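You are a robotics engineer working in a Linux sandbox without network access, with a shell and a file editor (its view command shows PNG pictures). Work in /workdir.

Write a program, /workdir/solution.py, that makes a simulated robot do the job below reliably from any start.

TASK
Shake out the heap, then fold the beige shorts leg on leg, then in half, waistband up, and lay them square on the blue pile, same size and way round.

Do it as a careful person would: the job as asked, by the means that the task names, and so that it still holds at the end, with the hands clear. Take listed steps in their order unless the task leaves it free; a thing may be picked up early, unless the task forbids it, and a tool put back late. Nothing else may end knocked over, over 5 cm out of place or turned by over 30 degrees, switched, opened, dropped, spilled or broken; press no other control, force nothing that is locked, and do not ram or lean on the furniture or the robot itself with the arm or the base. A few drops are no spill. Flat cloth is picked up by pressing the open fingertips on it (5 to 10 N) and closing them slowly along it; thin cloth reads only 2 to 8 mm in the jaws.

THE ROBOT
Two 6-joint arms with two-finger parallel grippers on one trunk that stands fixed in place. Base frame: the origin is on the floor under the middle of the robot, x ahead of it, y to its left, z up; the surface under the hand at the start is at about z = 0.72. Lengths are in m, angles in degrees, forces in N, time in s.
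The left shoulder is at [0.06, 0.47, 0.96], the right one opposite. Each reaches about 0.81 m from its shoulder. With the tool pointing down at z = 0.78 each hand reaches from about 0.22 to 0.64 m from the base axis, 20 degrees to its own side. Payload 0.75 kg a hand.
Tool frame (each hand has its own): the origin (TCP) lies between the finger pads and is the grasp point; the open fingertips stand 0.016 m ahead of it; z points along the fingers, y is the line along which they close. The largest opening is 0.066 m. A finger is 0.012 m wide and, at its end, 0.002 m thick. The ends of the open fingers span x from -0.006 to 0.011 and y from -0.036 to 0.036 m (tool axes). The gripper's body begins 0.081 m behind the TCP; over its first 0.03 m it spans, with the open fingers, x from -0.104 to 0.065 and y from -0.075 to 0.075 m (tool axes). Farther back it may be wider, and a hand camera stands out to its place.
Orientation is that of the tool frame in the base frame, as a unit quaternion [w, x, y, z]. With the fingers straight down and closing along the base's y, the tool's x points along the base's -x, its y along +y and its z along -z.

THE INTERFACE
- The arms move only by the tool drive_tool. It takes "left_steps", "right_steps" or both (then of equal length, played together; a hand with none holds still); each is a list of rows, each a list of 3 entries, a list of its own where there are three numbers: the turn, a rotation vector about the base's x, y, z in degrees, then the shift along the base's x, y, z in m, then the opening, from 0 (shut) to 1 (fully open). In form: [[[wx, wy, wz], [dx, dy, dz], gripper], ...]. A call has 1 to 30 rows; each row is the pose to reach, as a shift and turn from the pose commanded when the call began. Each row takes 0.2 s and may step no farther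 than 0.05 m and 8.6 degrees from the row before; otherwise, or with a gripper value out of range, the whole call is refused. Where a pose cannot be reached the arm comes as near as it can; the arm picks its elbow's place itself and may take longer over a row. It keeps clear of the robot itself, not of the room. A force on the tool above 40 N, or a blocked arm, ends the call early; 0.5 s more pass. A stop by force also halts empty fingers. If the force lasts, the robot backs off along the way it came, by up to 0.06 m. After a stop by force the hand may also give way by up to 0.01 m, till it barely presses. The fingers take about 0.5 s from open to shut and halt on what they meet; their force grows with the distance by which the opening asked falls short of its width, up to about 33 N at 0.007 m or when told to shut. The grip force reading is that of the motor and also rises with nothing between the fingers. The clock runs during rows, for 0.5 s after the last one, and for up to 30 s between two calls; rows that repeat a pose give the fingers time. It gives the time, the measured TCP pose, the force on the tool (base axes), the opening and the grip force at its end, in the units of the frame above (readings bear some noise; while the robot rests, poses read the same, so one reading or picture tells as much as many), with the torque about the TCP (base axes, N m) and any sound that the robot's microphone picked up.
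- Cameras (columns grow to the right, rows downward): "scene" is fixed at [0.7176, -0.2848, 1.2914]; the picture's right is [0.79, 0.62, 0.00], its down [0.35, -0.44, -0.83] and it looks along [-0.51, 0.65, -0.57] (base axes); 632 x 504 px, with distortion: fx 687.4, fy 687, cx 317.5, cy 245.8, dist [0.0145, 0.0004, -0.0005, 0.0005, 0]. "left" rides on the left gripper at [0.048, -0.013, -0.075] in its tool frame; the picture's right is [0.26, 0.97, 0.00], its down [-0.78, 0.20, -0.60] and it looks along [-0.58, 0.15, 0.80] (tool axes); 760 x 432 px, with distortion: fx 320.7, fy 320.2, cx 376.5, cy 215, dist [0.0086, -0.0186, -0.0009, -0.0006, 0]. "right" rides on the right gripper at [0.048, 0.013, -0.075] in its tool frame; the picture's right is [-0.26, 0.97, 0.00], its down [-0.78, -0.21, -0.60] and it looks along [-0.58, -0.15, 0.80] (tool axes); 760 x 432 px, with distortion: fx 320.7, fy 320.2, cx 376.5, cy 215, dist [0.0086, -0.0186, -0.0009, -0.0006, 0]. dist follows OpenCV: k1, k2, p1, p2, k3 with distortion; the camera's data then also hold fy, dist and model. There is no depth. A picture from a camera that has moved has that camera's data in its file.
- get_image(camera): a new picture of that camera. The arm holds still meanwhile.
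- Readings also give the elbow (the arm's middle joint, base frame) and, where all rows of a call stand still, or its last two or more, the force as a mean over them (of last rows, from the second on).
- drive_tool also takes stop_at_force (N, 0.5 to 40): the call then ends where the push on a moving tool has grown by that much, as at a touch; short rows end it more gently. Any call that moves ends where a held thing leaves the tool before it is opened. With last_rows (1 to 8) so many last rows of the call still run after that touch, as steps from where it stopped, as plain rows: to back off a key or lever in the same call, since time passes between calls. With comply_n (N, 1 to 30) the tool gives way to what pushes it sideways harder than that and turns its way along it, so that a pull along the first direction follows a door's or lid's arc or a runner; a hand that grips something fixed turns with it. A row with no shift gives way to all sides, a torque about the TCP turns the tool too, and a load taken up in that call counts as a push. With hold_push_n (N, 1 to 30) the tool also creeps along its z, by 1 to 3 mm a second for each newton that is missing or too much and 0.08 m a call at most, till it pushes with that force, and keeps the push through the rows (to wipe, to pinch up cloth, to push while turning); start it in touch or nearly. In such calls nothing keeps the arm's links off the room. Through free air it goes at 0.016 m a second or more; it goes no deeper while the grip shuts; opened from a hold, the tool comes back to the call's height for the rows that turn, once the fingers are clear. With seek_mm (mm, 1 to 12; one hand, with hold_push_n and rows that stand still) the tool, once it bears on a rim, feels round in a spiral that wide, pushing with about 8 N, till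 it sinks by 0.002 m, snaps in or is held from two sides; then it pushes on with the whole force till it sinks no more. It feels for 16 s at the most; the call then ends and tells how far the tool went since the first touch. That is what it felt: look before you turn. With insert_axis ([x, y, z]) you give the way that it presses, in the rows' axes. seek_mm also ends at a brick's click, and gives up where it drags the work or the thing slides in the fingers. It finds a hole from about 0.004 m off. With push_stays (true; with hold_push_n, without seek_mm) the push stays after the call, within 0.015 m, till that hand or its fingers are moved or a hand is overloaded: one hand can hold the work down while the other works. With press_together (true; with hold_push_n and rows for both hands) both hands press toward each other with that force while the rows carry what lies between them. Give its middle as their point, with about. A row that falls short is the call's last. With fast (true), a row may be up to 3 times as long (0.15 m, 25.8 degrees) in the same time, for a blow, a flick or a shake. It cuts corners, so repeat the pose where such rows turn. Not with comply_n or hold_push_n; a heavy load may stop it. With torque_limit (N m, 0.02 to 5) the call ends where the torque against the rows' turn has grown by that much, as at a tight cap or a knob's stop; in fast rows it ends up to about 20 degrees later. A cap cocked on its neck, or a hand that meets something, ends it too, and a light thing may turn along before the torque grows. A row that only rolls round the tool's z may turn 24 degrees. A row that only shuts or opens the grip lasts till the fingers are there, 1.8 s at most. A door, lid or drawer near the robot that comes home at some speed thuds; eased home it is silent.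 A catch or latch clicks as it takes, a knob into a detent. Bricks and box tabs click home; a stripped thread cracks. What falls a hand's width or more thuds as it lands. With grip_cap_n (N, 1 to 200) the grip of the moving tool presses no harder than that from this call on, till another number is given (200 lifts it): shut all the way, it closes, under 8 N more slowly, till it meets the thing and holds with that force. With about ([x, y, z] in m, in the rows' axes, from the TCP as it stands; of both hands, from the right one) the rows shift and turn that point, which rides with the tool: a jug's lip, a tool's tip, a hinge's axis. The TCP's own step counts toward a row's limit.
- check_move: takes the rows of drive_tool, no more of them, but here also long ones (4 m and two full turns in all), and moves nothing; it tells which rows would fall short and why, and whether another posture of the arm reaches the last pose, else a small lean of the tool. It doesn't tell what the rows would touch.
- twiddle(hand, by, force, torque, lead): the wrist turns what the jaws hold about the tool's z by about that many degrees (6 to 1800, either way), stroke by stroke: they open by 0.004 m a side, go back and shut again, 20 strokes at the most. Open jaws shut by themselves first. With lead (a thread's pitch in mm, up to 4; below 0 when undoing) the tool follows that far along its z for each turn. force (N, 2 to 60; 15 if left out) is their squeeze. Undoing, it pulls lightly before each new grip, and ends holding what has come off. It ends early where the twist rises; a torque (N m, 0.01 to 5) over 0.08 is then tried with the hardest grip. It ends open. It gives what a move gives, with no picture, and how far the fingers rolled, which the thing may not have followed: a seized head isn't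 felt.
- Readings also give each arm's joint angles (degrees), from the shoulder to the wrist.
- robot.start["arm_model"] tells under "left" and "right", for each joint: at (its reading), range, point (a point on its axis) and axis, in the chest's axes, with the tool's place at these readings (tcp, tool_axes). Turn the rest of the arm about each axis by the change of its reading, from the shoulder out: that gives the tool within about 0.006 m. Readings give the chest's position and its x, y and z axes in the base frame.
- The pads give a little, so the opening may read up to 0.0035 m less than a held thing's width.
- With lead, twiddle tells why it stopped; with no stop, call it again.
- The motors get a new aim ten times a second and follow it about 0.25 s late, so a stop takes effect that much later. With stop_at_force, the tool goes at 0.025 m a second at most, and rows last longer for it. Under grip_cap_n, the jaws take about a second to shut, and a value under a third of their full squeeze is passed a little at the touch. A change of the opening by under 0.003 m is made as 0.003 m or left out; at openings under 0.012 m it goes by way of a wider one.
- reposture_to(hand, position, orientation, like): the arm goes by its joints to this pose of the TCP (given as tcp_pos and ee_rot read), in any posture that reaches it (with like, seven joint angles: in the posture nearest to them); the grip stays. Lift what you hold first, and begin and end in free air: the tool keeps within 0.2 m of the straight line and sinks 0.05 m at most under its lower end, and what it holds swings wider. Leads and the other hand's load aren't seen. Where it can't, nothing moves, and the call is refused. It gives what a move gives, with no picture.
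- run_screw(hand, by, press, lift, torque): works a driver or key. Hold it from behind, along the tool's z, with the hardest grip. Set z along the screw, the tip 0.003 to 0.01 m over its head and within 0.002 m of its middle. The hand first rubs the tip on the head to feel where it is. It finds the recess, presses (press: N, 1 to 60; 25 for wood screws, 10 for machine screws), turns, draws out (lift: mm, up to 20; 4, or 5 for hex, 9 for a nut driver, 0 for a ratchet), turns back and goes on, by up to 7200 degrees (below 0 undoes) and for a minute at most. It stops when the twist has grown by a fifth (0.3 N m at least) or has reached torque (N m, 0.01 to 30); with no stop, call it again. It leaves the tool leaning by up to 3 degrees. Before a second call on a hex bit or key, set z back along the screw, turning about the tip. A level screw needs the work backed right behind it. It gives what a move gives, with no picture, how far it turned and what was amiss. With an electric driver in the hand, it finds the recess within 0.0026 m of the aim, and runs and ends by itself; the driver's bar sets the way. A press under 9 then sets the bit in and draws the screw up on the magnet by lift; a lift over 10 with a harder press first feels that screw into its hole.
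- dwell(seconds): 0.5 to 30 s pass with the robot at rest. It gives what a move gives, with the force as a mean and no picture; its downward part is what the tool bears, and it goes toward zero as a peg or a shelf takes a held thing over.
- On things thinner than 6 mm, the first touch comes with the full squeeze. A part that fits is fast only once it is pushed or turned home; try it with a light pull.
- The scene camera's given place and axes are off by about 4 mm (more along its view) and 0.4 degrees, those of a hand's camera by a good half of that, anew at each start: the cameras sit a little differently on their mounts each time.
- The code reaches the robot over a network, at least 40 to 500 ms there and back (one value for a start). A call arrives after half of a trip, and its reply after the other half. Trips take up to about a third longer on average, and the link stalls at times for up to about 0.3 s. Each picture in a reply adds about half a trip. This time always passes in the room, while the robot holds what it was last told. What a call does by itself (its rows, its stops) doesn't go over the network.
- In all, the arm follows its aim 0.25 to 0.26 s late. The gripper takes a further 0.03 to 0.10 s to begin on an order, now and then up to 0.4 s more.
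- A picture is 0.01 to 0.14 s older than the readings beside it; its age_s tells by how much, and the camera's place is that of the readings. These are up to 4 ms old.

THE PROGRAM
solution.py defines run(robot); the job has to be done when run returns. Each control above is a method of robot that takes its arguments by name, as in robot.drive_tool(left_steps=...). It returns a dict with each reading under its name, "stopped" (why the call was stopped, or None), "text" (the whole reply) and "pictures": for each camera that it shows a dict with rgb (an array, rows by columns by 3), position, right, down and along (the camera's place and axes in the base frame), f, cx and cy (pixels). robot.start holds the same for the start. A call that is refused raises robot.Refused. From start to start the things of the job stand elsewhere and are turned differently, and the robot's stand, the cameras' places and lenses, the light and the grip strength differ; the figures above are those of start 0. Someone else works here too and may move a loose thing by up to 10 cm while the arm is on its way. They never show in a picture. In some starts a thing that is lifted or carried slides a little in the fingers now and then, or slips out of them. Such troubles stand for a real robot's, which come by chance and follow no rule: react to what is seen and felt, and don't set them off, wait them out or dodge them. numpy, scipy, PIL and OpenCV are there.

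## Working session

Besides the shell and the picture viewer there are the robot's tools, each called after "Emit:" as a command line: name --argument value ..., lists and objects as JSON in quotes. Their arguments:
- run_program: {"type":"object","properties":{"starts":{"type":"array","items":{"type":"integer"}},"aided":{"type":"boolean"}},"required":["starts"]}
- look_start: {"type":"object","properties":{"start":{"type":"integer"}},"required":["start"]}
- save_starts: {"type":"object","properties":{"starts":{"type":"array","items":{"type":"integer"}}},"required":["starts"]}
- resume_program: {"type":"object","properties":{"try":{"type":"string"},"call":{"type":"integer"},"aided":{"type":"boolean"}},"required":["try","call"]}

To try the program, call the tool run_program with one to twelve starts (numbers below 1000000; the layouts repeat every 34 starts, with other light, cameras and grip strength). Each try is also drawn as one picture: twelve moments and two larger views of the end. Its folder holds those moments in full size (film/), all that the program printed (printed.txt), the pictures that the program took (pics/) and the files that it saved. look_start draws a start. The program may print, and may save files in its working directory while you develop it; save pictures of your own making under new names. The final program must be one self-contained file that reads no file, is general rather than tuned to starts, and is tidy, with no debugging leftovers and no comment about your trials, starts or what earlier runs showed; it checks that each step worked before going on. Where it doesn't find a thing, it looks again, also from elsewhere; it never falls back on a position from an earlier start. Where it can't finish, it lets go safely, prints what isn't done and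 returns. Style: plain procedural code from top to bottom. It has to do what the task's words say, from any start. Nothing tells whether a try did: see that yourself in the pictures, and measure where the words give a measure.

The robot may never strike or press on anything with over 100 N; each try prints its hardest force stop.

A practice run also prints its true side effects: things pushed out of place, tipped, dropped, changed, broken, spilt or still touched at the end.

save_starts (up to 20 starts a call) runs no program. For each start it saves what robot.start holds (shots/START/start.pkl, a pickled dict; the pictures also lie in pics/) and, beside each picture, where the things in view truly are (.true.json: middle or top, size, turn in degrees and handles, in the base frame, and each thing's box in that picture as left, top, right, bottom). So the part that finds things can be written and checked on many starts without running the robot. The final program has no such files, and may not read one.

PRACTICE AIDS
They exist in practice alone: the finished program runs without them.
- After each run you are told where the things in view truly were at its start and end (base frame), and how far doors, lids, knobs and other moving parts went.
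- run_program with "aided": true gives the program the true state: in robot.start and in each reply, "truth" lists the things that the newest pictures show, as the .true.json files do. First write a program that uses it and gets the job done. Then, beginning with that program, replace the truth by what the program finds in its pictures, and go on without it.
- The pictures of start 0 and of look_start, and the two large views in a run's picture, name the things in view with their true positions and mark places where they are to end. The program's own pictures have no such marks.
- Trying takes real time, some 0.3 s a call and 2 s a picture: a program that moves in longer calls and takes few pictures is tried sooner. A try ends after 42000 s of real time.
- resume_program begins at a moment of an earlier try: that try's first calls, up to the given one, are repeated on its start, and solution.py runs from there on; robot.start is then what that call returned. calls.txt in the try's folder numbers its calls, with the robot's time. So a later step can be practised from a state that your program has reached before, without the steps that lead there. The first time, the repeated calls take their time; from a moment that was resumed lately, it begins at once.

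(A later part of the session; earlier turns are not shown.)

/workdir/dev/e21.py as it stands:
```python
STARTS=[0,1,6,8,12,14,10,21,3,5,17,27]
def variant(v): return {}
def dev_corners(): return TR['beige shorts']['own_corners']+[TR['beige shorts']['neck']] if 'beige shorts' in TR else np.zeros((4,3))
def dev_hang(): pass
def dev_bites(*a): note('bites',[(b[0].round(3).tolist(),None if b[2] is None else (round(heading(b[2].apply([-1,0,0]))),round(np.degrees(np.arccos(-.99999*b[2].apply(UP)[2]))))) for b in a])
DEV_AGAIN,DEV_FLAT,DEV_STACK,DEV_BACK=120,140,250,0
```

```bash
cd /workdir/dev; for f in a_arm b_see c_find d_job; do cp $f.py ${f}_025.py; done; wc -l a_arm.py b_see.py c_find.py d_job.py devlib.py e21.py; cat a_arm.py
```

```text
  245 a_arm.py
  274 b_see.py
  173 c_find.py
  740 d_job.py
   36 devlib.py
    6 e21.py
 1474 total
import re

import cv2
import numpy as np
from scipy.optimize import least_squares
from scipy.spatial.transform import Rotation as Rot

HANDS = ('left', 'right')
SIDE = {'left': 1, 'right': -1}
OTHER = {'left': 'right', 'right': 'left'}
SHOULDER = {h: np.array([0.06, 0.47 * SIDE[h], 0.96]) for h in HANDS}
UPPER_ARM, FOREARM, HAND, ELBOW_OFFSET = 0.3059, 0.30, 0.20, 11.3
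TIP_DEPTH, GRIP_DEPTH, HALF_OPENING = 0.016, 0.012, 0.033
GRIPPER = [(x, side * y, z) for side in (1, -1) for x, y, z in
           ((0, 0.01, 0.015), (0, 0.04, -0.03), (0, 0.08, -0.07), (-0.105, 0.04, -0.07), (0.075, 0.04, -0.07))]
DOWN = Rot.from_quat([0, 1, 0, 0])
TABLE = 0.72
BOARD_THICKNESS, PILE_HEIGHT, BASKET_HEIGHT = 0.008, 0.04, 0.09
UP = np.array([0.0, 0.0, 1.0])
CELL, MAP_ORIGIN, MAP_SHAPE = 0.002, np.array([0.08, -0.7]), (880, 480)
GREEN, TAN, BLUE, GREY_BLUE, HIDDEN = 1, 2, 3, 4, 5
OPEN_FINGERS = (((0, 135), (280, 113), (280, 150), (135, 432), (0, 432)),
                ((473, 195), (488, 167), (700, 275), (760, 290), (760, 432), (524, 432)))
SHUT_FINGERS = (((700, 432), (696, 305), (540, 246), (481, 212), (380, 146), (253, 190), (177, 172), (115, 250), (105, 432)),)
SURVEY_POSES = ((0.35, 0.4, 1.12, 15, -80), (0.32, 0.22, 1.15, 5, 0), (0.35, 0.42, 1.12, 15, 80),
                (0.42, 0.48, 1.15, 30, 165), (0.42, 0.15, 1.13, 38, 165))
SWING, STAND, NEAREST, FARTHEST = 40, 0.155, 0.255, 0.695
PUSH, SQUEEZE, WALL_GRIP = 9, 14, 20
BITE, SWEEP, MARGIN, HEM, BOTH_LEGS = 0.04, 0.025, 0.019, 0.035, 0.0046
INSET, SKID, SLACK, WIDEST_GAP = 0.018, 0.005, 0.02, 0.036
WAIST_SPAN, LIFT = 0.365, 0.045
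RISE, LEG, BULGE, SLANT, ROLL = 0.278, 0.2, 0.014, 0.016, 0.008
HEAVIEST, DRIFT, SPRING_BACK = np.array([-0.028, 0]), -7, np.array([0.005, 0, 0])
DOUBLED = np.array([(-RISE, 0), (0, 0), (LEG, 0.04), (LEG, 0.305), (0, 0.28), (-RISE, 0.19)])
HANDIEST = np.array([0.575, 0.105, 103])
PULLS = ((0.18, 0.14), (0.16, 0.17), (0.16, 0.21), (0.16, 0.25))
WRISTS = ((-80, -30), (-20, -50), (-50, -40))
TOW_GRIPS = ((112, 180), (-125, 180), (-55, -90))

S = {}


# ---------------------------------------------------------------- geometry

def wrap(angle):
    return (angle + 180) % 360 - 180


def heading(v):
    return np.degrees(np.arctan2(v[1], v[0]))


def towards(angle):
    return np.array([np.cos(np.radians(angle)), np.sin(np.radians(angle))])


def unit(v):
    return np.asarray(v, float) / (np.linalg.norm(v, axis=-1, keepdims=True) + 1e-12)


def at(xy, z):
    return np.array([xy[0], xy[1], z], float)


def within(place, points):
    """Points given along and to the left of a place (x, y, heading), in the base frame."""
    return place[:2] + np.asarray(points) @ np.array([towards(place[2]), towards(place[2] + 90)])


def seen_from(place, points):
    """Points of the base frame, along and to the left of a place."""
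    return (np.asarray(points) - place[:2]) @ np.array([towards(place[2]), towards(place[2] + 90)]).T


def turn_z(angle):
    return Rot.from_euler('z', angle, degrees=True)


def orient(yaw, lean=0, lean_to=0):
    """Tool pointing down, its -x along yaw, then tipped so that it points towards lean_to."""
    return Rot.from_rotvec(np.radians(lean) * at(towards(lean_to - 90), 0)) * turn_z(yaw) * DOWN


def azimuth(h, p):
    return heading(np.asarray(p)[:2] - SHOULDER[h][:2])


def distance(h, p):
    return np.linalg.norm(np.asarray(p)[:2] - SHOULDER[h][:2])


def radial(h, p, lean=0, twist=0):
    """Tool leaning outward in the plane of the arm."""
    return orient(azimuth(h, p) + twist, lean, azimuth(h, p))


def forward(h, q):
    """Tool position and rotation matrix from pan, lift, elbow, roll, pitch and twist."""
    upper, fore, wrist = Rot.from_euler('ZYZ', [[q[0], q[1] + ELBOW_OFFSET, 0], [q[0], q[1] + q[2], 0], q[3:]],
                                        degrees=True).as_matrix()
    tool = fore @ wrist
    return SHOULDER[h] + upper[:, 2] * UPPER_ARM + fore[:, 2] * FOREARM + tool[:, 2] * HAND, tool


def inverse(h, p, tool):
    """The joint angles of a pose, and the wrist's place as seen from the shoulder."""
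    wrist = np.asarray(p) - HAND * tool.apply(UP) - SHOULDER[h]
    d = np.clip(np.linalg.norm(wrist), 0.1, 0.6)
    bend = 180 - np.degrees(np.arccos((UPPER_ARM ** 2 + FOREARM ** 2 - d * d) / (2 * UPPER_ARM * FOREARM)))
    lift = np.degrees(np.arctan2(np.hypot(*wrist[:2]), wrist[2])
                      - np.arccos((UPPER_ARM ** 2 + d * d - FOREARM ** 2) / (2 * UPPER_ARM * d)))
    fore = Rot.from_euler('ZY', [heading(wrist), lift + bend], degrees=True)
    roll, pitch, twist = (fore.inv() * tool).as_euler('ZYZ', degrees=True)
    if abs(roll) > 100:
        roll, pitch, twist = wrap(roll + 180), -pitch, wrap(twist + 180)
    return np.array([heading(wrist), lift - ELBOW_OFFSET, bend + ELBOW_OFFSET, roll, pitch, twist]), wrist


def reachable(h, p, tool, spare=0.0):
    """Whether the arm takes this pose with some room left in every joint."""
    q, wrist = inverse(h, p, tool)
    _, lift, _, roll, pitch, twist = q - S['fit'][h][6:]
    out = np.hypot(*wrist[:2]) + spare
    return (0.13 < np.hypot(out, wrist[2]) < 0.592 and out > 0.08 and lift < 68
            and abs(roll) < 85 and 12 < pitch < 120 and abs(twist) < 168)


def reach_pose(h, tip, yaw, least_lean=0, swing=0):
    """Pose with the fingertips at tip and the least lean; tip gives way, upward or inward, if no lean reaches it."""
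    tip = np.array(tip, float)
    twist = np.clip(yaw - azimuth(h, tip), -160, 160)
    if tip[0] < NEAREST and tip[2] < 0.85 and least_lean == 0:
        tool = orient(azimuth(h, tip) + twist, min(45, (NEAREST - tip[0]) / 0.0013), 180)
        return tip - GRIP_DEPTH * tool.apply(UP), tool
    for _ in range(70):
        most_lean = max(least_lean, int(np.interp(tip[2], (0.755, 0.85), (48, 90))))
        for lean in [*range(least_lean, most_lean + 1, 3), *range(least_lean - 3, -1, -3)]:
            tool = orient(azimuth(h, tip) + twist, lean, azimuth(h, tip) + swing)
            p = tip - GRIP_DEPTH * tool.apply(UP)
            if reachable(h, p, tool, 0.012):
                return p, tool
        outward = towards(azimuth(h, tip)) * np.sign(distance(h, tip) - 0.4)
        tip += 0.008 * (UP if tip[2] < 0.8 and distance(h, tip) > 0.4 else at(-outward, 0))
    return p, tool


def with_errors(h, p, tool, sign):
    """A pose as read turned into the true one (sign 1), or the other way round (sign -1)."""
    q = inverse(h, p, tool)[0]
    before, after = forward(h, q), forward(h, q + sign * S['fit'][h][6:])
    return [p + after[0] - before[0], Rot.from_matrix(after[1] @ before[1].T) * tool]


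# ---------------------------------------------------------------- moving

def reading(h):
    w, x, y, z = S['reply'][h + '_ee_rot']
    return [np.array(S['reply'][h + '_tcp_pos']), Rot.from_quat([x, y, z, w])]


def measured(h):
    return with_errors(h, *reading(h), 1)


def fingertip(h):
    p, tool = measured(h)
    return p + GRIP_DEPTH * tool.apply(UP)


def between(h, a, b, s, by_joints):
    """Pose part way from a to b, either by the joints or straight with the tool turning along with the arm."""
    grip = a[2] + (b[2] - a[2]) * s
    if by_joints:
        ends = [inverse(h, *e[:2])[0] for e in (a, b)]
        p, axes = forward(h, ends[0] + (ends[1] - ends[0]) * s)
        return [p, Rot.from_matrix(axes), grip]
    ends = [(turn_z(-azimuth(h, e[0])) * e[1] * DOWN.inv()).as_euler('YXZ') for e in (a, b)]
    p = a[0] + (b[0] - a[0]) * s
    return [p, turn_z(azimuth(h, p)) * Rot.from_euler('YXZ', ends[0] + (ends[1] - ends[0]) * s) * DOWN, grip]


def row_sizes(paths):
    return np.array([(np.linalg.norm(a[0] - b[0]), np.degrees((a[1] * b[1].inv()).magnitude()))
                     for rows in paths for a, b in zip(rows, rows[1:])])


def way(p=None, tool=None, grip=None, step=0.048, rows=1, by_joints=False):
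    """A waypoint; what is left out stays as it is. step is the longest row, rows their least number."""
    return {'pose': [None if p is None else np.array(p, float), tool, grip], 'step': step, 'rows': rows,
            'by_joints': by_joints}


def plan(ways):
    """The poses to send for these waypoints, row by row, and the row at which each waypoint is reached."""
    path, arrivals = {h: [S['sent'][h][:2] + S[h][2:]] for h in ways}, []
    for points in zip(*ways.values()):
        goal, least = {}, 1
        for h, w in zip(ways, points):
            w['pose'] = pose = [old if new is None else new for old, new in zip(S[h], w['pose'])]
            least = max(least, w['rows'], int(np.ceil(np.linalg.norm(pose[0] - S[h][0]) / w['step'] - 1e-6)))
            S[h], goal[h] = list(pose), with_errors(h, *pose[:2], -1) + pose[2:]
        for count in range(least, least + 60):
            shares = np.arange(count + 1) / count
            if not arrivals and any(w['by_joints'] for w in points):
                shares = np.r_[0, np.linspace(0.35 / count, 1, count + 1)]
            part = {h: [between(h, path[h][-1], goal[h], s, w['by_joints'] or count > least + 20) for s in shares]
                    for h, w in zip(ways, points)}
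            if (row_sizes(part.values()) < [0.14, 24]).all():
                break
        for h in ways:
            path[h] += part[h][1:]
        arrivals.append(len(path[h]) - 1)
    return path, arrivals


def move(ways, hold=0, tries=3, **options):
    """Drives each hand through its waypoints, all in step; after a stop it goes on more slowly. False if it fell short."""
    path, arrivals = plan(ways)
    path = {h: rows + rows[-1:] * hold for h, rows in path.items()}
    fast = {'fast': True} if (row_sizes(path.values()) > [0.0498, 8.5]).any() else {}
    for first in range(0, arrivals[-1] + hold, 30):
        steps = {h + '_steps': [[np.degrees((r[1] * rows[first][1].inv()).as_rotvec()).round(4).tolist(),
                                 (r[0] - rows[first][0]).round(6).tolist(), float(np.clip(r[2], 0, 1))]
                                for r in rows[first + 1:first + 31]] for h, rows in path.items()}
        try:
            reply = S['reply'] = S['robot'].drive_tool(**steps, **fast, **options)
        except S['robot'].Refused:
            import traceback; note('REFUSED', traceback.format_exc()[-200:])  # DEV
            for h, rows in path.items():
                S[h], S['sent'][h] = measured(h) + rows[first][2:], rows[first]
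            return False
        short = ' '.join(str(reply[key]) for key in reply if 'reach' in key)
        if reply['stopped'] or short:
            note('STOPPED', reply['stopped'], short, arrivals)  # DEV
            row = first + int((re.findall(r'row (\d+)', reply['stopped'] or short) + [1])[0])
            for h in ways:
                S[h], S['sent'][h] = measured(h) + path[h][row][2:], reading(h)
            done = int(np.searchsorted(arrivals[:-1], row)) + bool(short)
            if tries == 1 or done == len(arrivals):
                return False
            rest = {h: [dict(w, step=min(w['step'], 0.04)) for w in points[done:]] for h, points in ways.items()}
            return move(rest, hold, tries - 1, **options)
    S['sent'].update({h: rows[-1] for h, rows in path.items()})
    return True
```

```bash
cd /workdir/dev; cat b_see.py
```

```text
# ---------------------------------------------------------------- cameras

def finger_mask(h, shape):
    """Pixels of a hand's picture that its own fingers hide."""
    mask = np.zeros(shape, np.uint8)
    if h in HANDS:
        fingers = OPEN_FINGERS if S['reply'][h + '_width'] > HALF_OPENING else SHUT_FINGERS
        mask = cv2.dilate(cv2.fillPoly(mask, [np.array(finger) for finger in fingers], 1), disc(16))
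    return (mask[:, ::-1] if h == 'right' else mask) > 0


def disc(radius):
    return cv2.getStructuringElement(cv2.MORPH_ELLIPSE, (2 * int(radius) + 1,) * 2)


def colour_kinds(rgb):
    """The colour class of each pixel, with red and blue balanced on the table's green."""
    r, g, b = cv2.split(cv2.GaussianBlur(rgb, (0, 0), 1.0) + 3)
    burnt = (r > 250) & (g > 245)
    green = (r < 0.95 * g) & (b < g) & (r + b < 1.82 * g) & (g > 60)
    if green.sum() > 2000:
        gain = np.clip(np.sqrt(1.08 / np.median(b[green] / r[green])), 0.92, 1.05)
        r, b = r / gain, b * gain
    kind = np.zeros(r.shape, np.uint8)
    kind[(b > 1.06 * r) & (b > 1.02 * g) & (b > 35)] = GREY_BLUE
    kind[(b > 1.3 * r) & (b > 1.2 * g) & (b > 35)] = BLUE
    kind[(r < 0.95 * g) & (b < 0.99 * g) & (r + b < 1.86 * g) & (g > 28)] = GREEN
    kind[(r > 0.96 * g) & (b < 0.93 * r) & (r > 45) | burnt] = TAN
    return kind


def make_view(h, picture):
    """A picture with its colour classes and the joint readings that go with it."""
    view = dict(picture, hand=h, place=np.array(picture['position'], float),
                axes=np.array([picture['right'], picture['down'], picture['along']], float),
                lens=np.array([[picture['f'], 0, picture['cx']], [0, picture['fy'], picture['cy']], [0, 0, 1]]),
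                dist=np.array(picture['dist'], float))
    view['given'] = view['place'], view['axes']
    if h in HANDS:
        sign = -SIDE[h]
        view['joints'] = np.array(S['reply'][h + '_joint angles'])[[0, 1, 3, 4, 5, 6]] * [sign, 1, 1, sign, 1, sign]
    view['kind'] = colour_kinds(np.asarray(picture['rgb'], np.float32))
    view['kind'][finger_mask(h, view['kind'].shape)] = HIDDEN
    view['rim'] = green_rim(view)
    return view


def camera_rays(view, pixels):
    flat = cv2.undistortPoints(np.array(pixels, float).reshape(-1, 1, 2), view['lens'], view['dist']).reshape(-1, 2)
    return unit(np.c_[flat, np.ones(len(flat))])


def project(view, points):
    local = (np.asarray(points) - view['place']) @ view['axes'].T
    depth = np.maximum(local[..., 2], 1e-4)
    x, y = np.clip(local[..., 0] / depth, -9, 9), np.clip(local[..., 1] / depth, -9, 9)
    k1, k2, p1, p2, k3 = view['dist']
    r = np.minimum(x * x + y * y, 2.5)
    gain = 1 + k1 * r + k2 * r ** 2 + k3 * r ** 3
    return np.stack([view['cx'] + view['f'] * (x * gain + 2 * p1 * x * y + p2 * (r + 2 * x * x)),
                     view['cy'] + view['fy'] * (y * gain + p1 * (r + 2 * y * y) + 2 * p2 * x * y)], -1)


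def green_rim(view):
    """Rays to the borders of the table's green, and the normal of the plane each border runs in."""
    green = cv2.morphologyEx(np.uint8(view['kind'] == GREEN), cv2.MORPH_OPEN, disc(1))
    clear = cv2.erode(np.uint8(~np.isin(view['kind'], (HIDDEN, BLUE))), disc(5), borderValue=0)
    here, ahead = [np.zeros((1, 2))], [np.ones((1, 2))]
    for line in cv2.findContours(green, cv2.RETR_LIST, cv2.CHAIN_APPROX_NONE)[0]:
        line = line[:, 0]
        if len(line) > 100:
            after, before = np.roll(line, -8, 0), np.roll(line, 8, 0)
            straight = np.linalg.norm((after + before) / 2 - line, axis=1) < 1.3
            keep = straight & (clear[line[:, 1], line[:, 0]] > 0) & (np.arange(len(line)) % 5 == 0)
            along = unit(after - before)
            border = line + 0.5 * along[:, ::-1] * [-1, 1]
            here.append(border[keep])
            ahead.append((border + along)[keep])
    rays = camera_rays(view, np.vstack(here))
    return rays, unit(np.cross(rays, camera_rays(view, np.vstack(ahead))))


def box_corners(box):
    """Corners of (x, y, length, width, yaw), anticlockwise."""
    half = np.array([[1, 1], [-1, 1], [-1, -1], [1, -1]]) * box[2:4] / 2
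    return box[:2] + half[:, :1] * towards(box[4]) + half[:, 1:] * towards(box[4] + 90)


def place_of(box):
    return box[[0, 1, 4]]


def landmarks(place, table, board):
    """The edges of table and board that border on green as seen from place: their two ends."""
    edges = []
    for box, top in ((table, TABLE), (board, TABLE + BOARD_THICKNESS)):
        if box is not None:
            corners = box_corners(box)
            for a, b in zip(corners, np.roll(corners, -1, 0)):
                z = TABLE if (place[:2] - a) @ towards(heading(b - a) - 90) > 0 else top
                edges.append([at(a, z), at(b, z)][::1 if box is table else -1])
    return np.array(edges)


def match_edges(view, place, axes, edges, tolerance):
    """For each border ray, the edge it lies on, or -1."""
    rays, normals = view['rim'][0] @ axes, view['rim'][1] @ axes
    a, b = edges[:, 0] - place, edges[:, 1] - place
    planes = unit(np.cross(a, b))
    miss = np.abs(rays @ planes.T)
    miss[(rays @ np.cross(planes, a).T < 0) | (rays @ np.cross(b, planes).T < 0) | (normals @ planes.T < 0.975)] = 9
    return np.where(miss.min(1) < tolerance, miss.argmin(1), -1)


def edge_misses(view, place, axes, edges, match):
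    planes = unit(np.cross(edges[:, 0] - place, edges[:, 1] - place))
    return (view['rim'][0][match >= 0] @ axes * planes[match[match >= 0]]).sum(1)


def true_camera(view, errors):
    """Place and axes of a camera, and how far its tool is off, given joint and mount errors."""
    place, axes = view['given']
    shift, turn = np.zeros(3), np.eye(3)
    if 'joints' in view:
        read, true = forward(view['hand'], view['joints']), forward(view['hand'], view['joints'] + errors[6:])
        shift, turn = true[0] - read[0], true[1] @ read[1].T
        place = true[0] + turn @ (place - read[0])
    axes = cv2.Rodrigues(np.radians(errors[3:6]))[0] @ axes @ turn.T
    return place + errors[:3] @ axes, axes, shift


def calibrate(views, tolerances):
    """Fits the table, the board and each camera's errors so that all views agree on their edges."""
    mount = [0.0025] * 3 + [0.25] * 3
    spread = {'table': [0.05, 0.2, 0.05, 0.2, 1], 'board': [0.02] * 4 + [5], 'scene': [0.004] * 3 + [0.4] * 3,
              'left': mount + [1, 1, 1, 3, 3, 3], 'right': mount + [1, 1, 1, 3, 3, 3]}
    fit = S['fit']
    names = list(fit)
    cuts = np.cumsum([len(fit[name]) for name in names])[:-1]
    scale = np.concatenate([spread[name] for name in names])
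    prior = np.concatenate([fit[name] * (name in ('table', 'board')) for name in names])

    def sights(x):
        guess = dict(zip(names, np.split(x, cuts)))
        for view in views:
            place, axes, shift = true_camera(view, guess[view['hand']])
            yield (view, place, axes, landmarks(place, guess['table'], guess.get('board'))), shift

    def misfit(x, matches, weights, tolerance):
        parts = [(x - prior) / scale]
        for (sight, shift), match, weight in zip(sights(x), matches, weights):
            parts += [weight * np.arcsinh(edge_misses(*sight, match) * 8 / tolerance), shift / 0.012]
        return np.concatenate(parts)

    x = np.concatenate([fit[name] for name in names])
    for tolerance in tolerances:
        matches = [match_edges(*sight, tolerance) for sight, _ in sights(x)]
        weights = [np.sqrt(4 / (12 + np.bincount(m + 1)))[m[m >= 0] + 1] for m in matches]
        x = least_squares(misfit, x, x_scale=scale, max_nfev=4, args=(matches, weights, tolerance)).x
    fit.update(zip(names, np.split(x, cuts)))
    for view in views:
        view['place'], view['axes'], _ = true_camera(view, fit[view['hand']])


def settle(view):
    """Applies the calibration to a new view and trims its turn to the edges that it shows."""
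    place, axes, _ = true_camera(view, S['fit'][view['hand']])
    edges = landmarks(place, S['fit']['table'], None)
    match = match_edges(view, place, axes, edges, 0.015)
    weight = np.sqrt(4 / (30 + np.bincount(match + 1)))[match[match >= 0] + 1]

    def misfit(turn):
        misses = edge_misses(view, place, cv2.Rodrigues(turn)[0] @ axes, edges, match)
        return np.r_[weight * np.arcsinh(misses / 0.003), turn / 0.003]

    view['place'], view['axes'] = place, cv2.Rodrigues(least_squares(misfit, np.zeros(3), x_scale=0.003).x)[0] @ axes
    return view


# ---------------------------------------------------------------- maps of the table top

def to_cell(xy):
    return (np.asarray(xy)[..., :2] - MAP_ORIGIN) / CELL


def to_table(cell):
    return np.asarray(cell) * CELL + MAP_ORIGIN


def cells_of(mask):
    return to_table(np.argwhere(mask)[:, ::-1])


def polygon_mask(corners):
    return cv2.fillPoly(np.zeros(MAP_SHAPE, np.uint8), [np.int32(np.round(to_cell(corners)))], 1) > 0


def box_mask(box, margin=0.0):
    return polygon_mask(box_corners(box + np.array([0, 0, 2, 2, 0]) * margin))


def morph(mask, operation, radius):
    return cv2.morphologyEx(np.uint8(mask), operation, disc(round(radius / CELL))) > 0


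def depth_in(mask):
    """How far inside the mask each cell lies; below zero outside."""
    inside, outside = (cv2.distanceTransform(np.uint8(part), cv2.DIST_L2, 5) for part in (mask, ~mask))
    return (inside - outside) * CELL


def sample(mask, points):
    cell = np.clip(np.round(to_cell(points)).astype(int), 0, np.array(MAP_SHAPE[::-1]) - 1)
    return mask[cell[..., 1], cell[..., 0]]


def top_view(view, z, layer='kind'):
    """The picture as it falls on the level z, cell by cell."""
    rows, columns = np.mgrid[1.5:MAP_SHAPE[0]:4, 1.5:MAP_SHAPE[1]:4]
    pixels = project(view, np.dstack([to_table(np.dstack([columns, rows])), np.full(rows.shape, z)]))
    pixels = cv2.resize(np.float32(pixels), MAP_SHAPE[::-1])
    return cv2.remap(view[layer], pixels, None, cv2.INTER_NEAREST, borderValue=HIDDEN)


def blobs(mask):
    """The filled connected parts of a mask, largest first."""
    lines = cv2.findContours(np.uint8(mask), cv2.RETR_EXTERNAL, cv2.CHAIN_APPROX_NONE)[0]
    lines = sorted((line for line in lines if cv2.contourArea(line) * CELL ** 2 > 0.004), key=cv2.contourArea)
    return [cv2.drawContours(np.zeros(MAP_SHAPE, np.uint8), [line], 0, 1, -1) > 0 for line in lines[::-1]]


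def outline(mask):
    lines = cv2.findContours(np.uint8(mask), cv2.RETR_EXTERNAL, cv2.CHAIN_APPROX_NONE)[0]
    return to_table(max(lines, key=len)[::-1, 0])


def fit_box(mask):
    """The smallest box around a mask, its length running away from the robot."""
    centre, size, yaw = cv2.minAreaRect(np.float32(outline(mask)))
    quarters = round(yaw / 90)
    return np.array([*centre, *np.roll(size, quarters) + CELL, yaw - 90 * quarters])


def guess_table(views):
    """A first box around the green that the views show."""
    kinds = np.array([top_view(view, TABLE) for view in views])
    found = blobs((kinds == GREEN).sum(0) > 0.4 * (kinds != HIDDEN).sum(0))
    if not found:
        return None
    green = cells_of(found[0])
    near, far = np.percentile(green[:, 0], [10, 90]) @ np.array([[9, -1], [-1, 9]]) / 8
    rays = [(view['place'], view['rim'][0] @ view['axes']) for view in views]
    ys = np.concatenate([place[1] + (TABLE - place[2]) * (ray[:, 1] / ray[:, 2])[ray[:, 2] < -0.4] for place, ray in rays])
    right, left = np.percentile(ys, [2.5, 99])
    return np.array([(near + far) / 2, (left + right) / 2, far - near, left - right, 0])


def find_pile(views):
    """Where the top of the blue pile is, or None."""
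    kinds = np.array([top_view(view, TABLE + PILE_HEIGHT - 0.005) for view in views])
    blue = np.isin(kinds, (BLUE, GREY_BLUE)).sum(0) > 2 * np.isin(kinds, (GREEN, TAN)).sum(0)
    deep = (kinds == BLUE).sum(0) / np.maximum((kinds != HIDDEN).sum(0), 1)
    found = [blob for blob in blobs(morph(blue & box_mask(S['fit']['table']), cv2.MORPH_OPEN, 0.008))
             if deep[blob].sum() * CELL ** 2 > 0.015]
    return max(found, key=lambda blob: deep[blob].mean(), default=None)


def guess_board(views, pile):
    """A first box around the board under the pile."""
    kinds = np.array([top_view(view, TABLE + BOARD_THICKNESS) for view in views])
    wood = (kinds == TAN).sum(0) > np.maximum(2 * (kinds == GREEN).sum(0), 0.2 * (kinds != HIDDEN).sum(0))
    board = morph(wood & box_mask(pile, 0.035) | box_mask(pile, 0.004), cv2.MORPH_CLOSE, 0.01)
    return fit_box(morph(board, cv2.MORPH_OPEN, 0.06))
```

```bash
cd /workdir/dev; cat c_find.py
```

```text
def find_cloth(views):
    """Where the beige cloth covers the table, and where bare table was seen."""
    kinds = np.array([top_view(view, TABLE + 0.006) for view in views])
    bare = morph((kinds == GREEN).any(0), cv2.MORPH_OPEN, 0.004)
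    tan = (kinds == TAN).any(0) & ~bare & box_mask(S['fit']['table'], -0.006) & ~box_mask(S['fit']['board'], 0.008)
    found = blobs(morph(morph(tan, cv2.MORPH_CLOSE, 0.002), cv2.MORPH_OPEN, 0.002))
    warmth = np.zeros(MAP_SHAPE)
    for view, kind in zip(views, kinds):
        rgb = top_view(view, TABLE + 0.006, 'rgb') + 3.0
        warmth += (kind == TAN) * (1 - rgb[..., 2] / rgb[..., 0])
    warmth /= np.maximum((kinds == TAN).sum(0), 1)
    found = [blob for blob in found if cells_of(blob)[:, 1].min() < S['fit']['board'][1]]
    return max(found, key=lambda blob: (warmth[blob] ** 2).sum()) if found else None, bare


def find_corners(cloth, bare):
    """The corners of the cloth's outline that stand against bare table."""
    line = outline(cloth)
    length = np.r_[0, np.cumsum(np.linalg.norm(np.diff(line[::2], axis=0), axis=1))]
    line = np.stack([np.interp(np.arange(0, length[-1], CELL), length, axis) for axis in line[::2].T], 1)
    back, ahead = unit(np.roll(line, 7, 0) - line), unit(np.roll(line, -7, 0) - line)
    opening = (heading(back.T) - heading(ahead.T)) % 360
    near_bare = morph(bare, cv2.MORPH_DILATE, 0.008)
    corners = []
    for i in np.flatnonzero(opening < 140):
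        if np.roll(opening, 8 - i)[:17].argmin() != 8:
            continue
        arms = [line[(i + way_round * np.arange(3, 17)) % len(line)] for way_round in (1, -1)]
        edges = [unit(arm[7:].mean(0) - arm[:7].mean(0)) for arm in arms]
        angle = (heading(edges[1]) - heading(edges[0])) % 360
        if not 40 < angle < 135 or sample(near_bare, np.vstack(arms)).mean() < 0.8:
            continue
        reach = np.linalg.solve(np.array([edges[0], -edges[1]]).T, arms[1].mean(0) - arms[0].mean(0))
        point = arms[0].mean(0) + reach[0] * edges[0]
        runs = []
        for way_round, edge in zip((1, -1), edges):
            rest = line[(i + way_round * np.arange(4, 120)) % len(line)] - point
            astray = np.abs(rest @ towards(heading(edge) + 90)) > 0.002 + 0.1 * np.abs(rest @ edge)
            runs.append(CELL * (4 + np.r_[astray, True].argmax()))
        ring = point + 0.045 * towards(np.arange(0, 360, 5)).T
        corners.append({'point': point, 'edges': edges, 'angle': angle, 'runs': runs,
                        'blunt': np.linalg.norm(line - point, axis=1).min(), 'crowd': sample(cloth, ring).mean()})
    return corners


def roundness(corner):
    """Small for the sharp square corner of a waistband, large for a fold."""
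    return corner['blunt'] / 0.002 + abs(corner['angle'] - 90) / 12 + abs(corner['crowd'] - 0.26) / 0.04


def edge_point(cloth, point, outward, lane=0.012):
    """Where the cloth ends on the way outward through point."""
    along, across = np.meshgrid(np.arange(-0.07, 0.07, CELL), np.linspace(-lane, lane, 7))
    inside = sample(cloth, point + along[..., None] * outward + across[..., None] * towards(heading(outward) + 90))
    return point + outward * (along[inside].max() if inside.any() else 0.0)


def tip_of(mask, angle):
    """The point of a mask that lies farthest towards angle."""
    line = outline(mask)
    reach = line @ towards(angle)
    return line[reach > reach.max() - 0.003].mean(0)


def edge_line(cloth, a, b):
    """A place on the edge that runs about from a to b with the cloth on its left, headed along it."""
    outward = towards(heading(b - a) - 90)
    edge = np.array([edge_point(cloth, a + (b - a) * s, outward, CELL) for s in np.linspace(0.08, 0.92, 20)])
    fit = cv2.fitLine(np.float32(edge), cv2.DIST_L1, 0, 1e-4, 1e-4).ravel()
    return np.r_[fit[2:], heading(fit[:2] * np.sign(fit[:2] @ (b - a)))]


def waist_ends(cloth, left, right):
    """The two ends of the waistband's edge, which lies towards the robot from about left to about right."""
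    edge, ends = edge_line(cloth, left, right), []
    outward = towards(edge[2] - 90)
    for guess, sideways in ((left, -towards(edge[2])), (right, towards(edge[2]))):
        end = within(edge, (seen_from(edge, guess)[0], 0.024))
        end = edge_point(cloth, end, sideways, 0.006) + 0.024 * outward
        ends.append(edge_point(cloth, end - 0.022 * sideways, outward) + 0.022 * sideways)
    return ends


def inseams(view, point, down):
    """The left and the right leg's inner edge abreast of point: the borders of the darkest line along the legs."""
    offsets = np.arange(0.1, -0.1, -CELL)
    line = point + offsets[:, None] * towards(heading(down) + 90)
    strip = sample(top_view(view, TABLE + 0.006, 'rgb')[..., 0], line + np.arange(-0.016, 0.017, CELL)[:, None, None] * down)
    dark = cv2.morphologyEx(strip, cv2.MORPH_BLACKHAT, np.ones((1, 35))).mean(0) * (1 - (offsets / 0.1) ** 2)
    runs = np.flatnonzero(np.diff(np.r_[False, dark >= dark.max() / 2, False])).reshape(-1, 2)
    return line[max(runs, key=lambda run: (dark[run[0]:run[1]] ** 2).sum()) - [0, 1]]


def fold_corner(cloth, planned):
    """Where the second fold is to meet the first one, headed down the legs of the doubled shorts."""
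    place = planned
    for _ in range(2):
        fold = edge_line(cloth, *within(place, [(-0.2, 0), (0.06, 0)]))
        waist, hem = (edge_line(cloth, *within(place, end)) for end in ([(-RISE, 0.18), (-RISE, 0.04)], [(LEG, 0.07), (LEG, 0.25)]))
        along = seen_from(fold, [waist[:2], hem[:2], planned[:2]])[:, 0] + [S['pile'][2], -LEG - 0.004, -0.004] - ROLL
        place = np.r_[within(fold, (np.clip(along[0], np.median(along) - 0.008, np.median(along) + 0.008), 0)), fold[2]]
    note('along', along - along[2])  # DEV
    return place


def cloth_shift(view, cloth, point, level):
    """How far the cloth's outline near point lies from its place in the map; None if it is gone."""
    kind, centre, span = top_view(view, level + 0.008), tuple(np.round(to_cell(point))), 12
    tan = (kind == TAN) & ~box_mask(S['fit']['board'], 0.012)
    seen = cv2.getRectSubPix(np.float32(tan) - np.isin(kind, (GREEN, BLUE, GREY_BLUE)), (49, 49), centre)
    if np.abs(seen).sum() < 200:
        return np.zeros(2)
    known = cv2.getRectSubPix(np.float32(cloth) * 2 - 1, (49 + 2 * span,) * 2, centre)
    agreement = cv2.matchTemplate(known, seen, cv2.TM_CCORR).ravel() / np.abs(seen).sum()
    shifts = (span - np.mgrid[:2 * span + 1, :2 * span + 1][::-1].reshape(2, -1).T) * CELL
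    best = np.argmax(agreement - 2.5 * np.linalg.norm(shifts, axis=1))
    note('track', np.round(shifts[best] * 1000), float(agreement[best]))  # DEV
    return shifts[best] if agreement[best] > 0.55 else None


def cast(view, line, height, level):
    """The cells of a level that the view shows in line with an outline this high above the table."""
    eye = view['place']
    return polygon_mask(eye[:2] + (line - eye[:2]) * (eye[2] - level) / (eye[2] - TABLE - height))


def cloth_evidence(views, level):
    """Cell by cell, 1 where the views show cloth at this level, -1 where they show none, 0 where they can't tell."""
    seen = np.zeros(MAP_SHAPE, np.float32)
    for view in views:
        kind, top = top_view(view, level), cast(view, within(place_of(S['pile']), S['shape']), PILE_HEIGHT, level)
        wood = morph(cast(view, box_corners(S['fit']['board']), BOARD_THICKNESS, level) & ~top, cv2.MORPH_DILATE, 0.006)
        seen += np.float32((kind == TAN) & ~wood) - np.isin(kind, (GREEN, BLUE))
    return np.clip(seen, -1, 1)


def basket_evidence(views):
    """The same for the grey basket, at the level of its rim."""
    seen, level = np.zeros(MAP_SHAPE, np.float32), TABLE + BASKET_HEIGHT
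    for view in views:
        kind, table = top_view(view, level), cast(view, box_corners(S['fit']['table']), 0, level)
        seen += np.isin(kind, (BLUE, GREY_BLUE)) | (kind == 0) & morph(table, cv2.MORPH_ERODE, 0.01)
        seen -= 4 * (kind == GREEN) + (kind == TAN)
    return np.clip(seen, -1, 1) * (box_mask(S['fit']['table'], 0.03) & ~box_mask(S['fit']['board'], 0.08))


def find_basket(views):
    """A box around the basket's rim, or None."""
    grey = morph(morph(basket_evidence(views) > 0, cv2.MORPH_CLOSE, 0.006), cv2.MORPH_OPEN, 0.04)
    found = [blob for blob in blobs(grey) if cells_of(blob)[:, 1].max() < S['fit']['board'][1]]
    return fit_box(found[0]) if found else None


def best_fit(seen, shape, guess, pivot, stiffness, span=35):
    """The place near guess where an outline covers most evidence; it turns freely about pivot, and shifts against stiffness."""
    half, fits = 125, []
    patch = cv2.getRectSubPix(cv2.GaussianBlur(seen, (0, 0), 4), (2 * (half + span) + 1,) * 2, tuple(to_cell(guess)))
    shifts = (np.mgrid[:2 * span + 1, :2 * span + 1][::-1].reshape(2, -1).T - span) * CELL
    for turn in range(-25, 26):
        line = np.int32(np.round(within(np.array([half, half, guess[2] + turn]), shape / CELL)))
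        stencil = cv2.fillPoly(np.zeros((2 * half + 1,) * 2, np.float32), [line], 1)
        swing = within(np.r_[pivot, turn], guess[:2] - pivot) - guess[:2]
        score = cv2.matchTemplate(patch, stencil, cv2.TM_CCORR).ravel() - stiffness * ((shifts - swing) ** 2).sum(1) / CELL ** 2
        fits.append((score.max() - 0.3 * turn ** 2, guess + np.r_[shifts[score.argmax()], turn]))
    return max(fits, key=lambda fit: fit[0])[1]


def find_shape(views, guess, pivot, stiffness):
    """The place near guess of cloth with the pile's outline."""
    on_pile = sample(box_mask(S['pile']), within(guess, 0.7 * S['shape'])).mean()
    return best_fit(cloth_evidence(views, TABLE + 0.012 + PILE_HEIGHT * on_pile), S['shape'], guess, pivot, stiffness)
```

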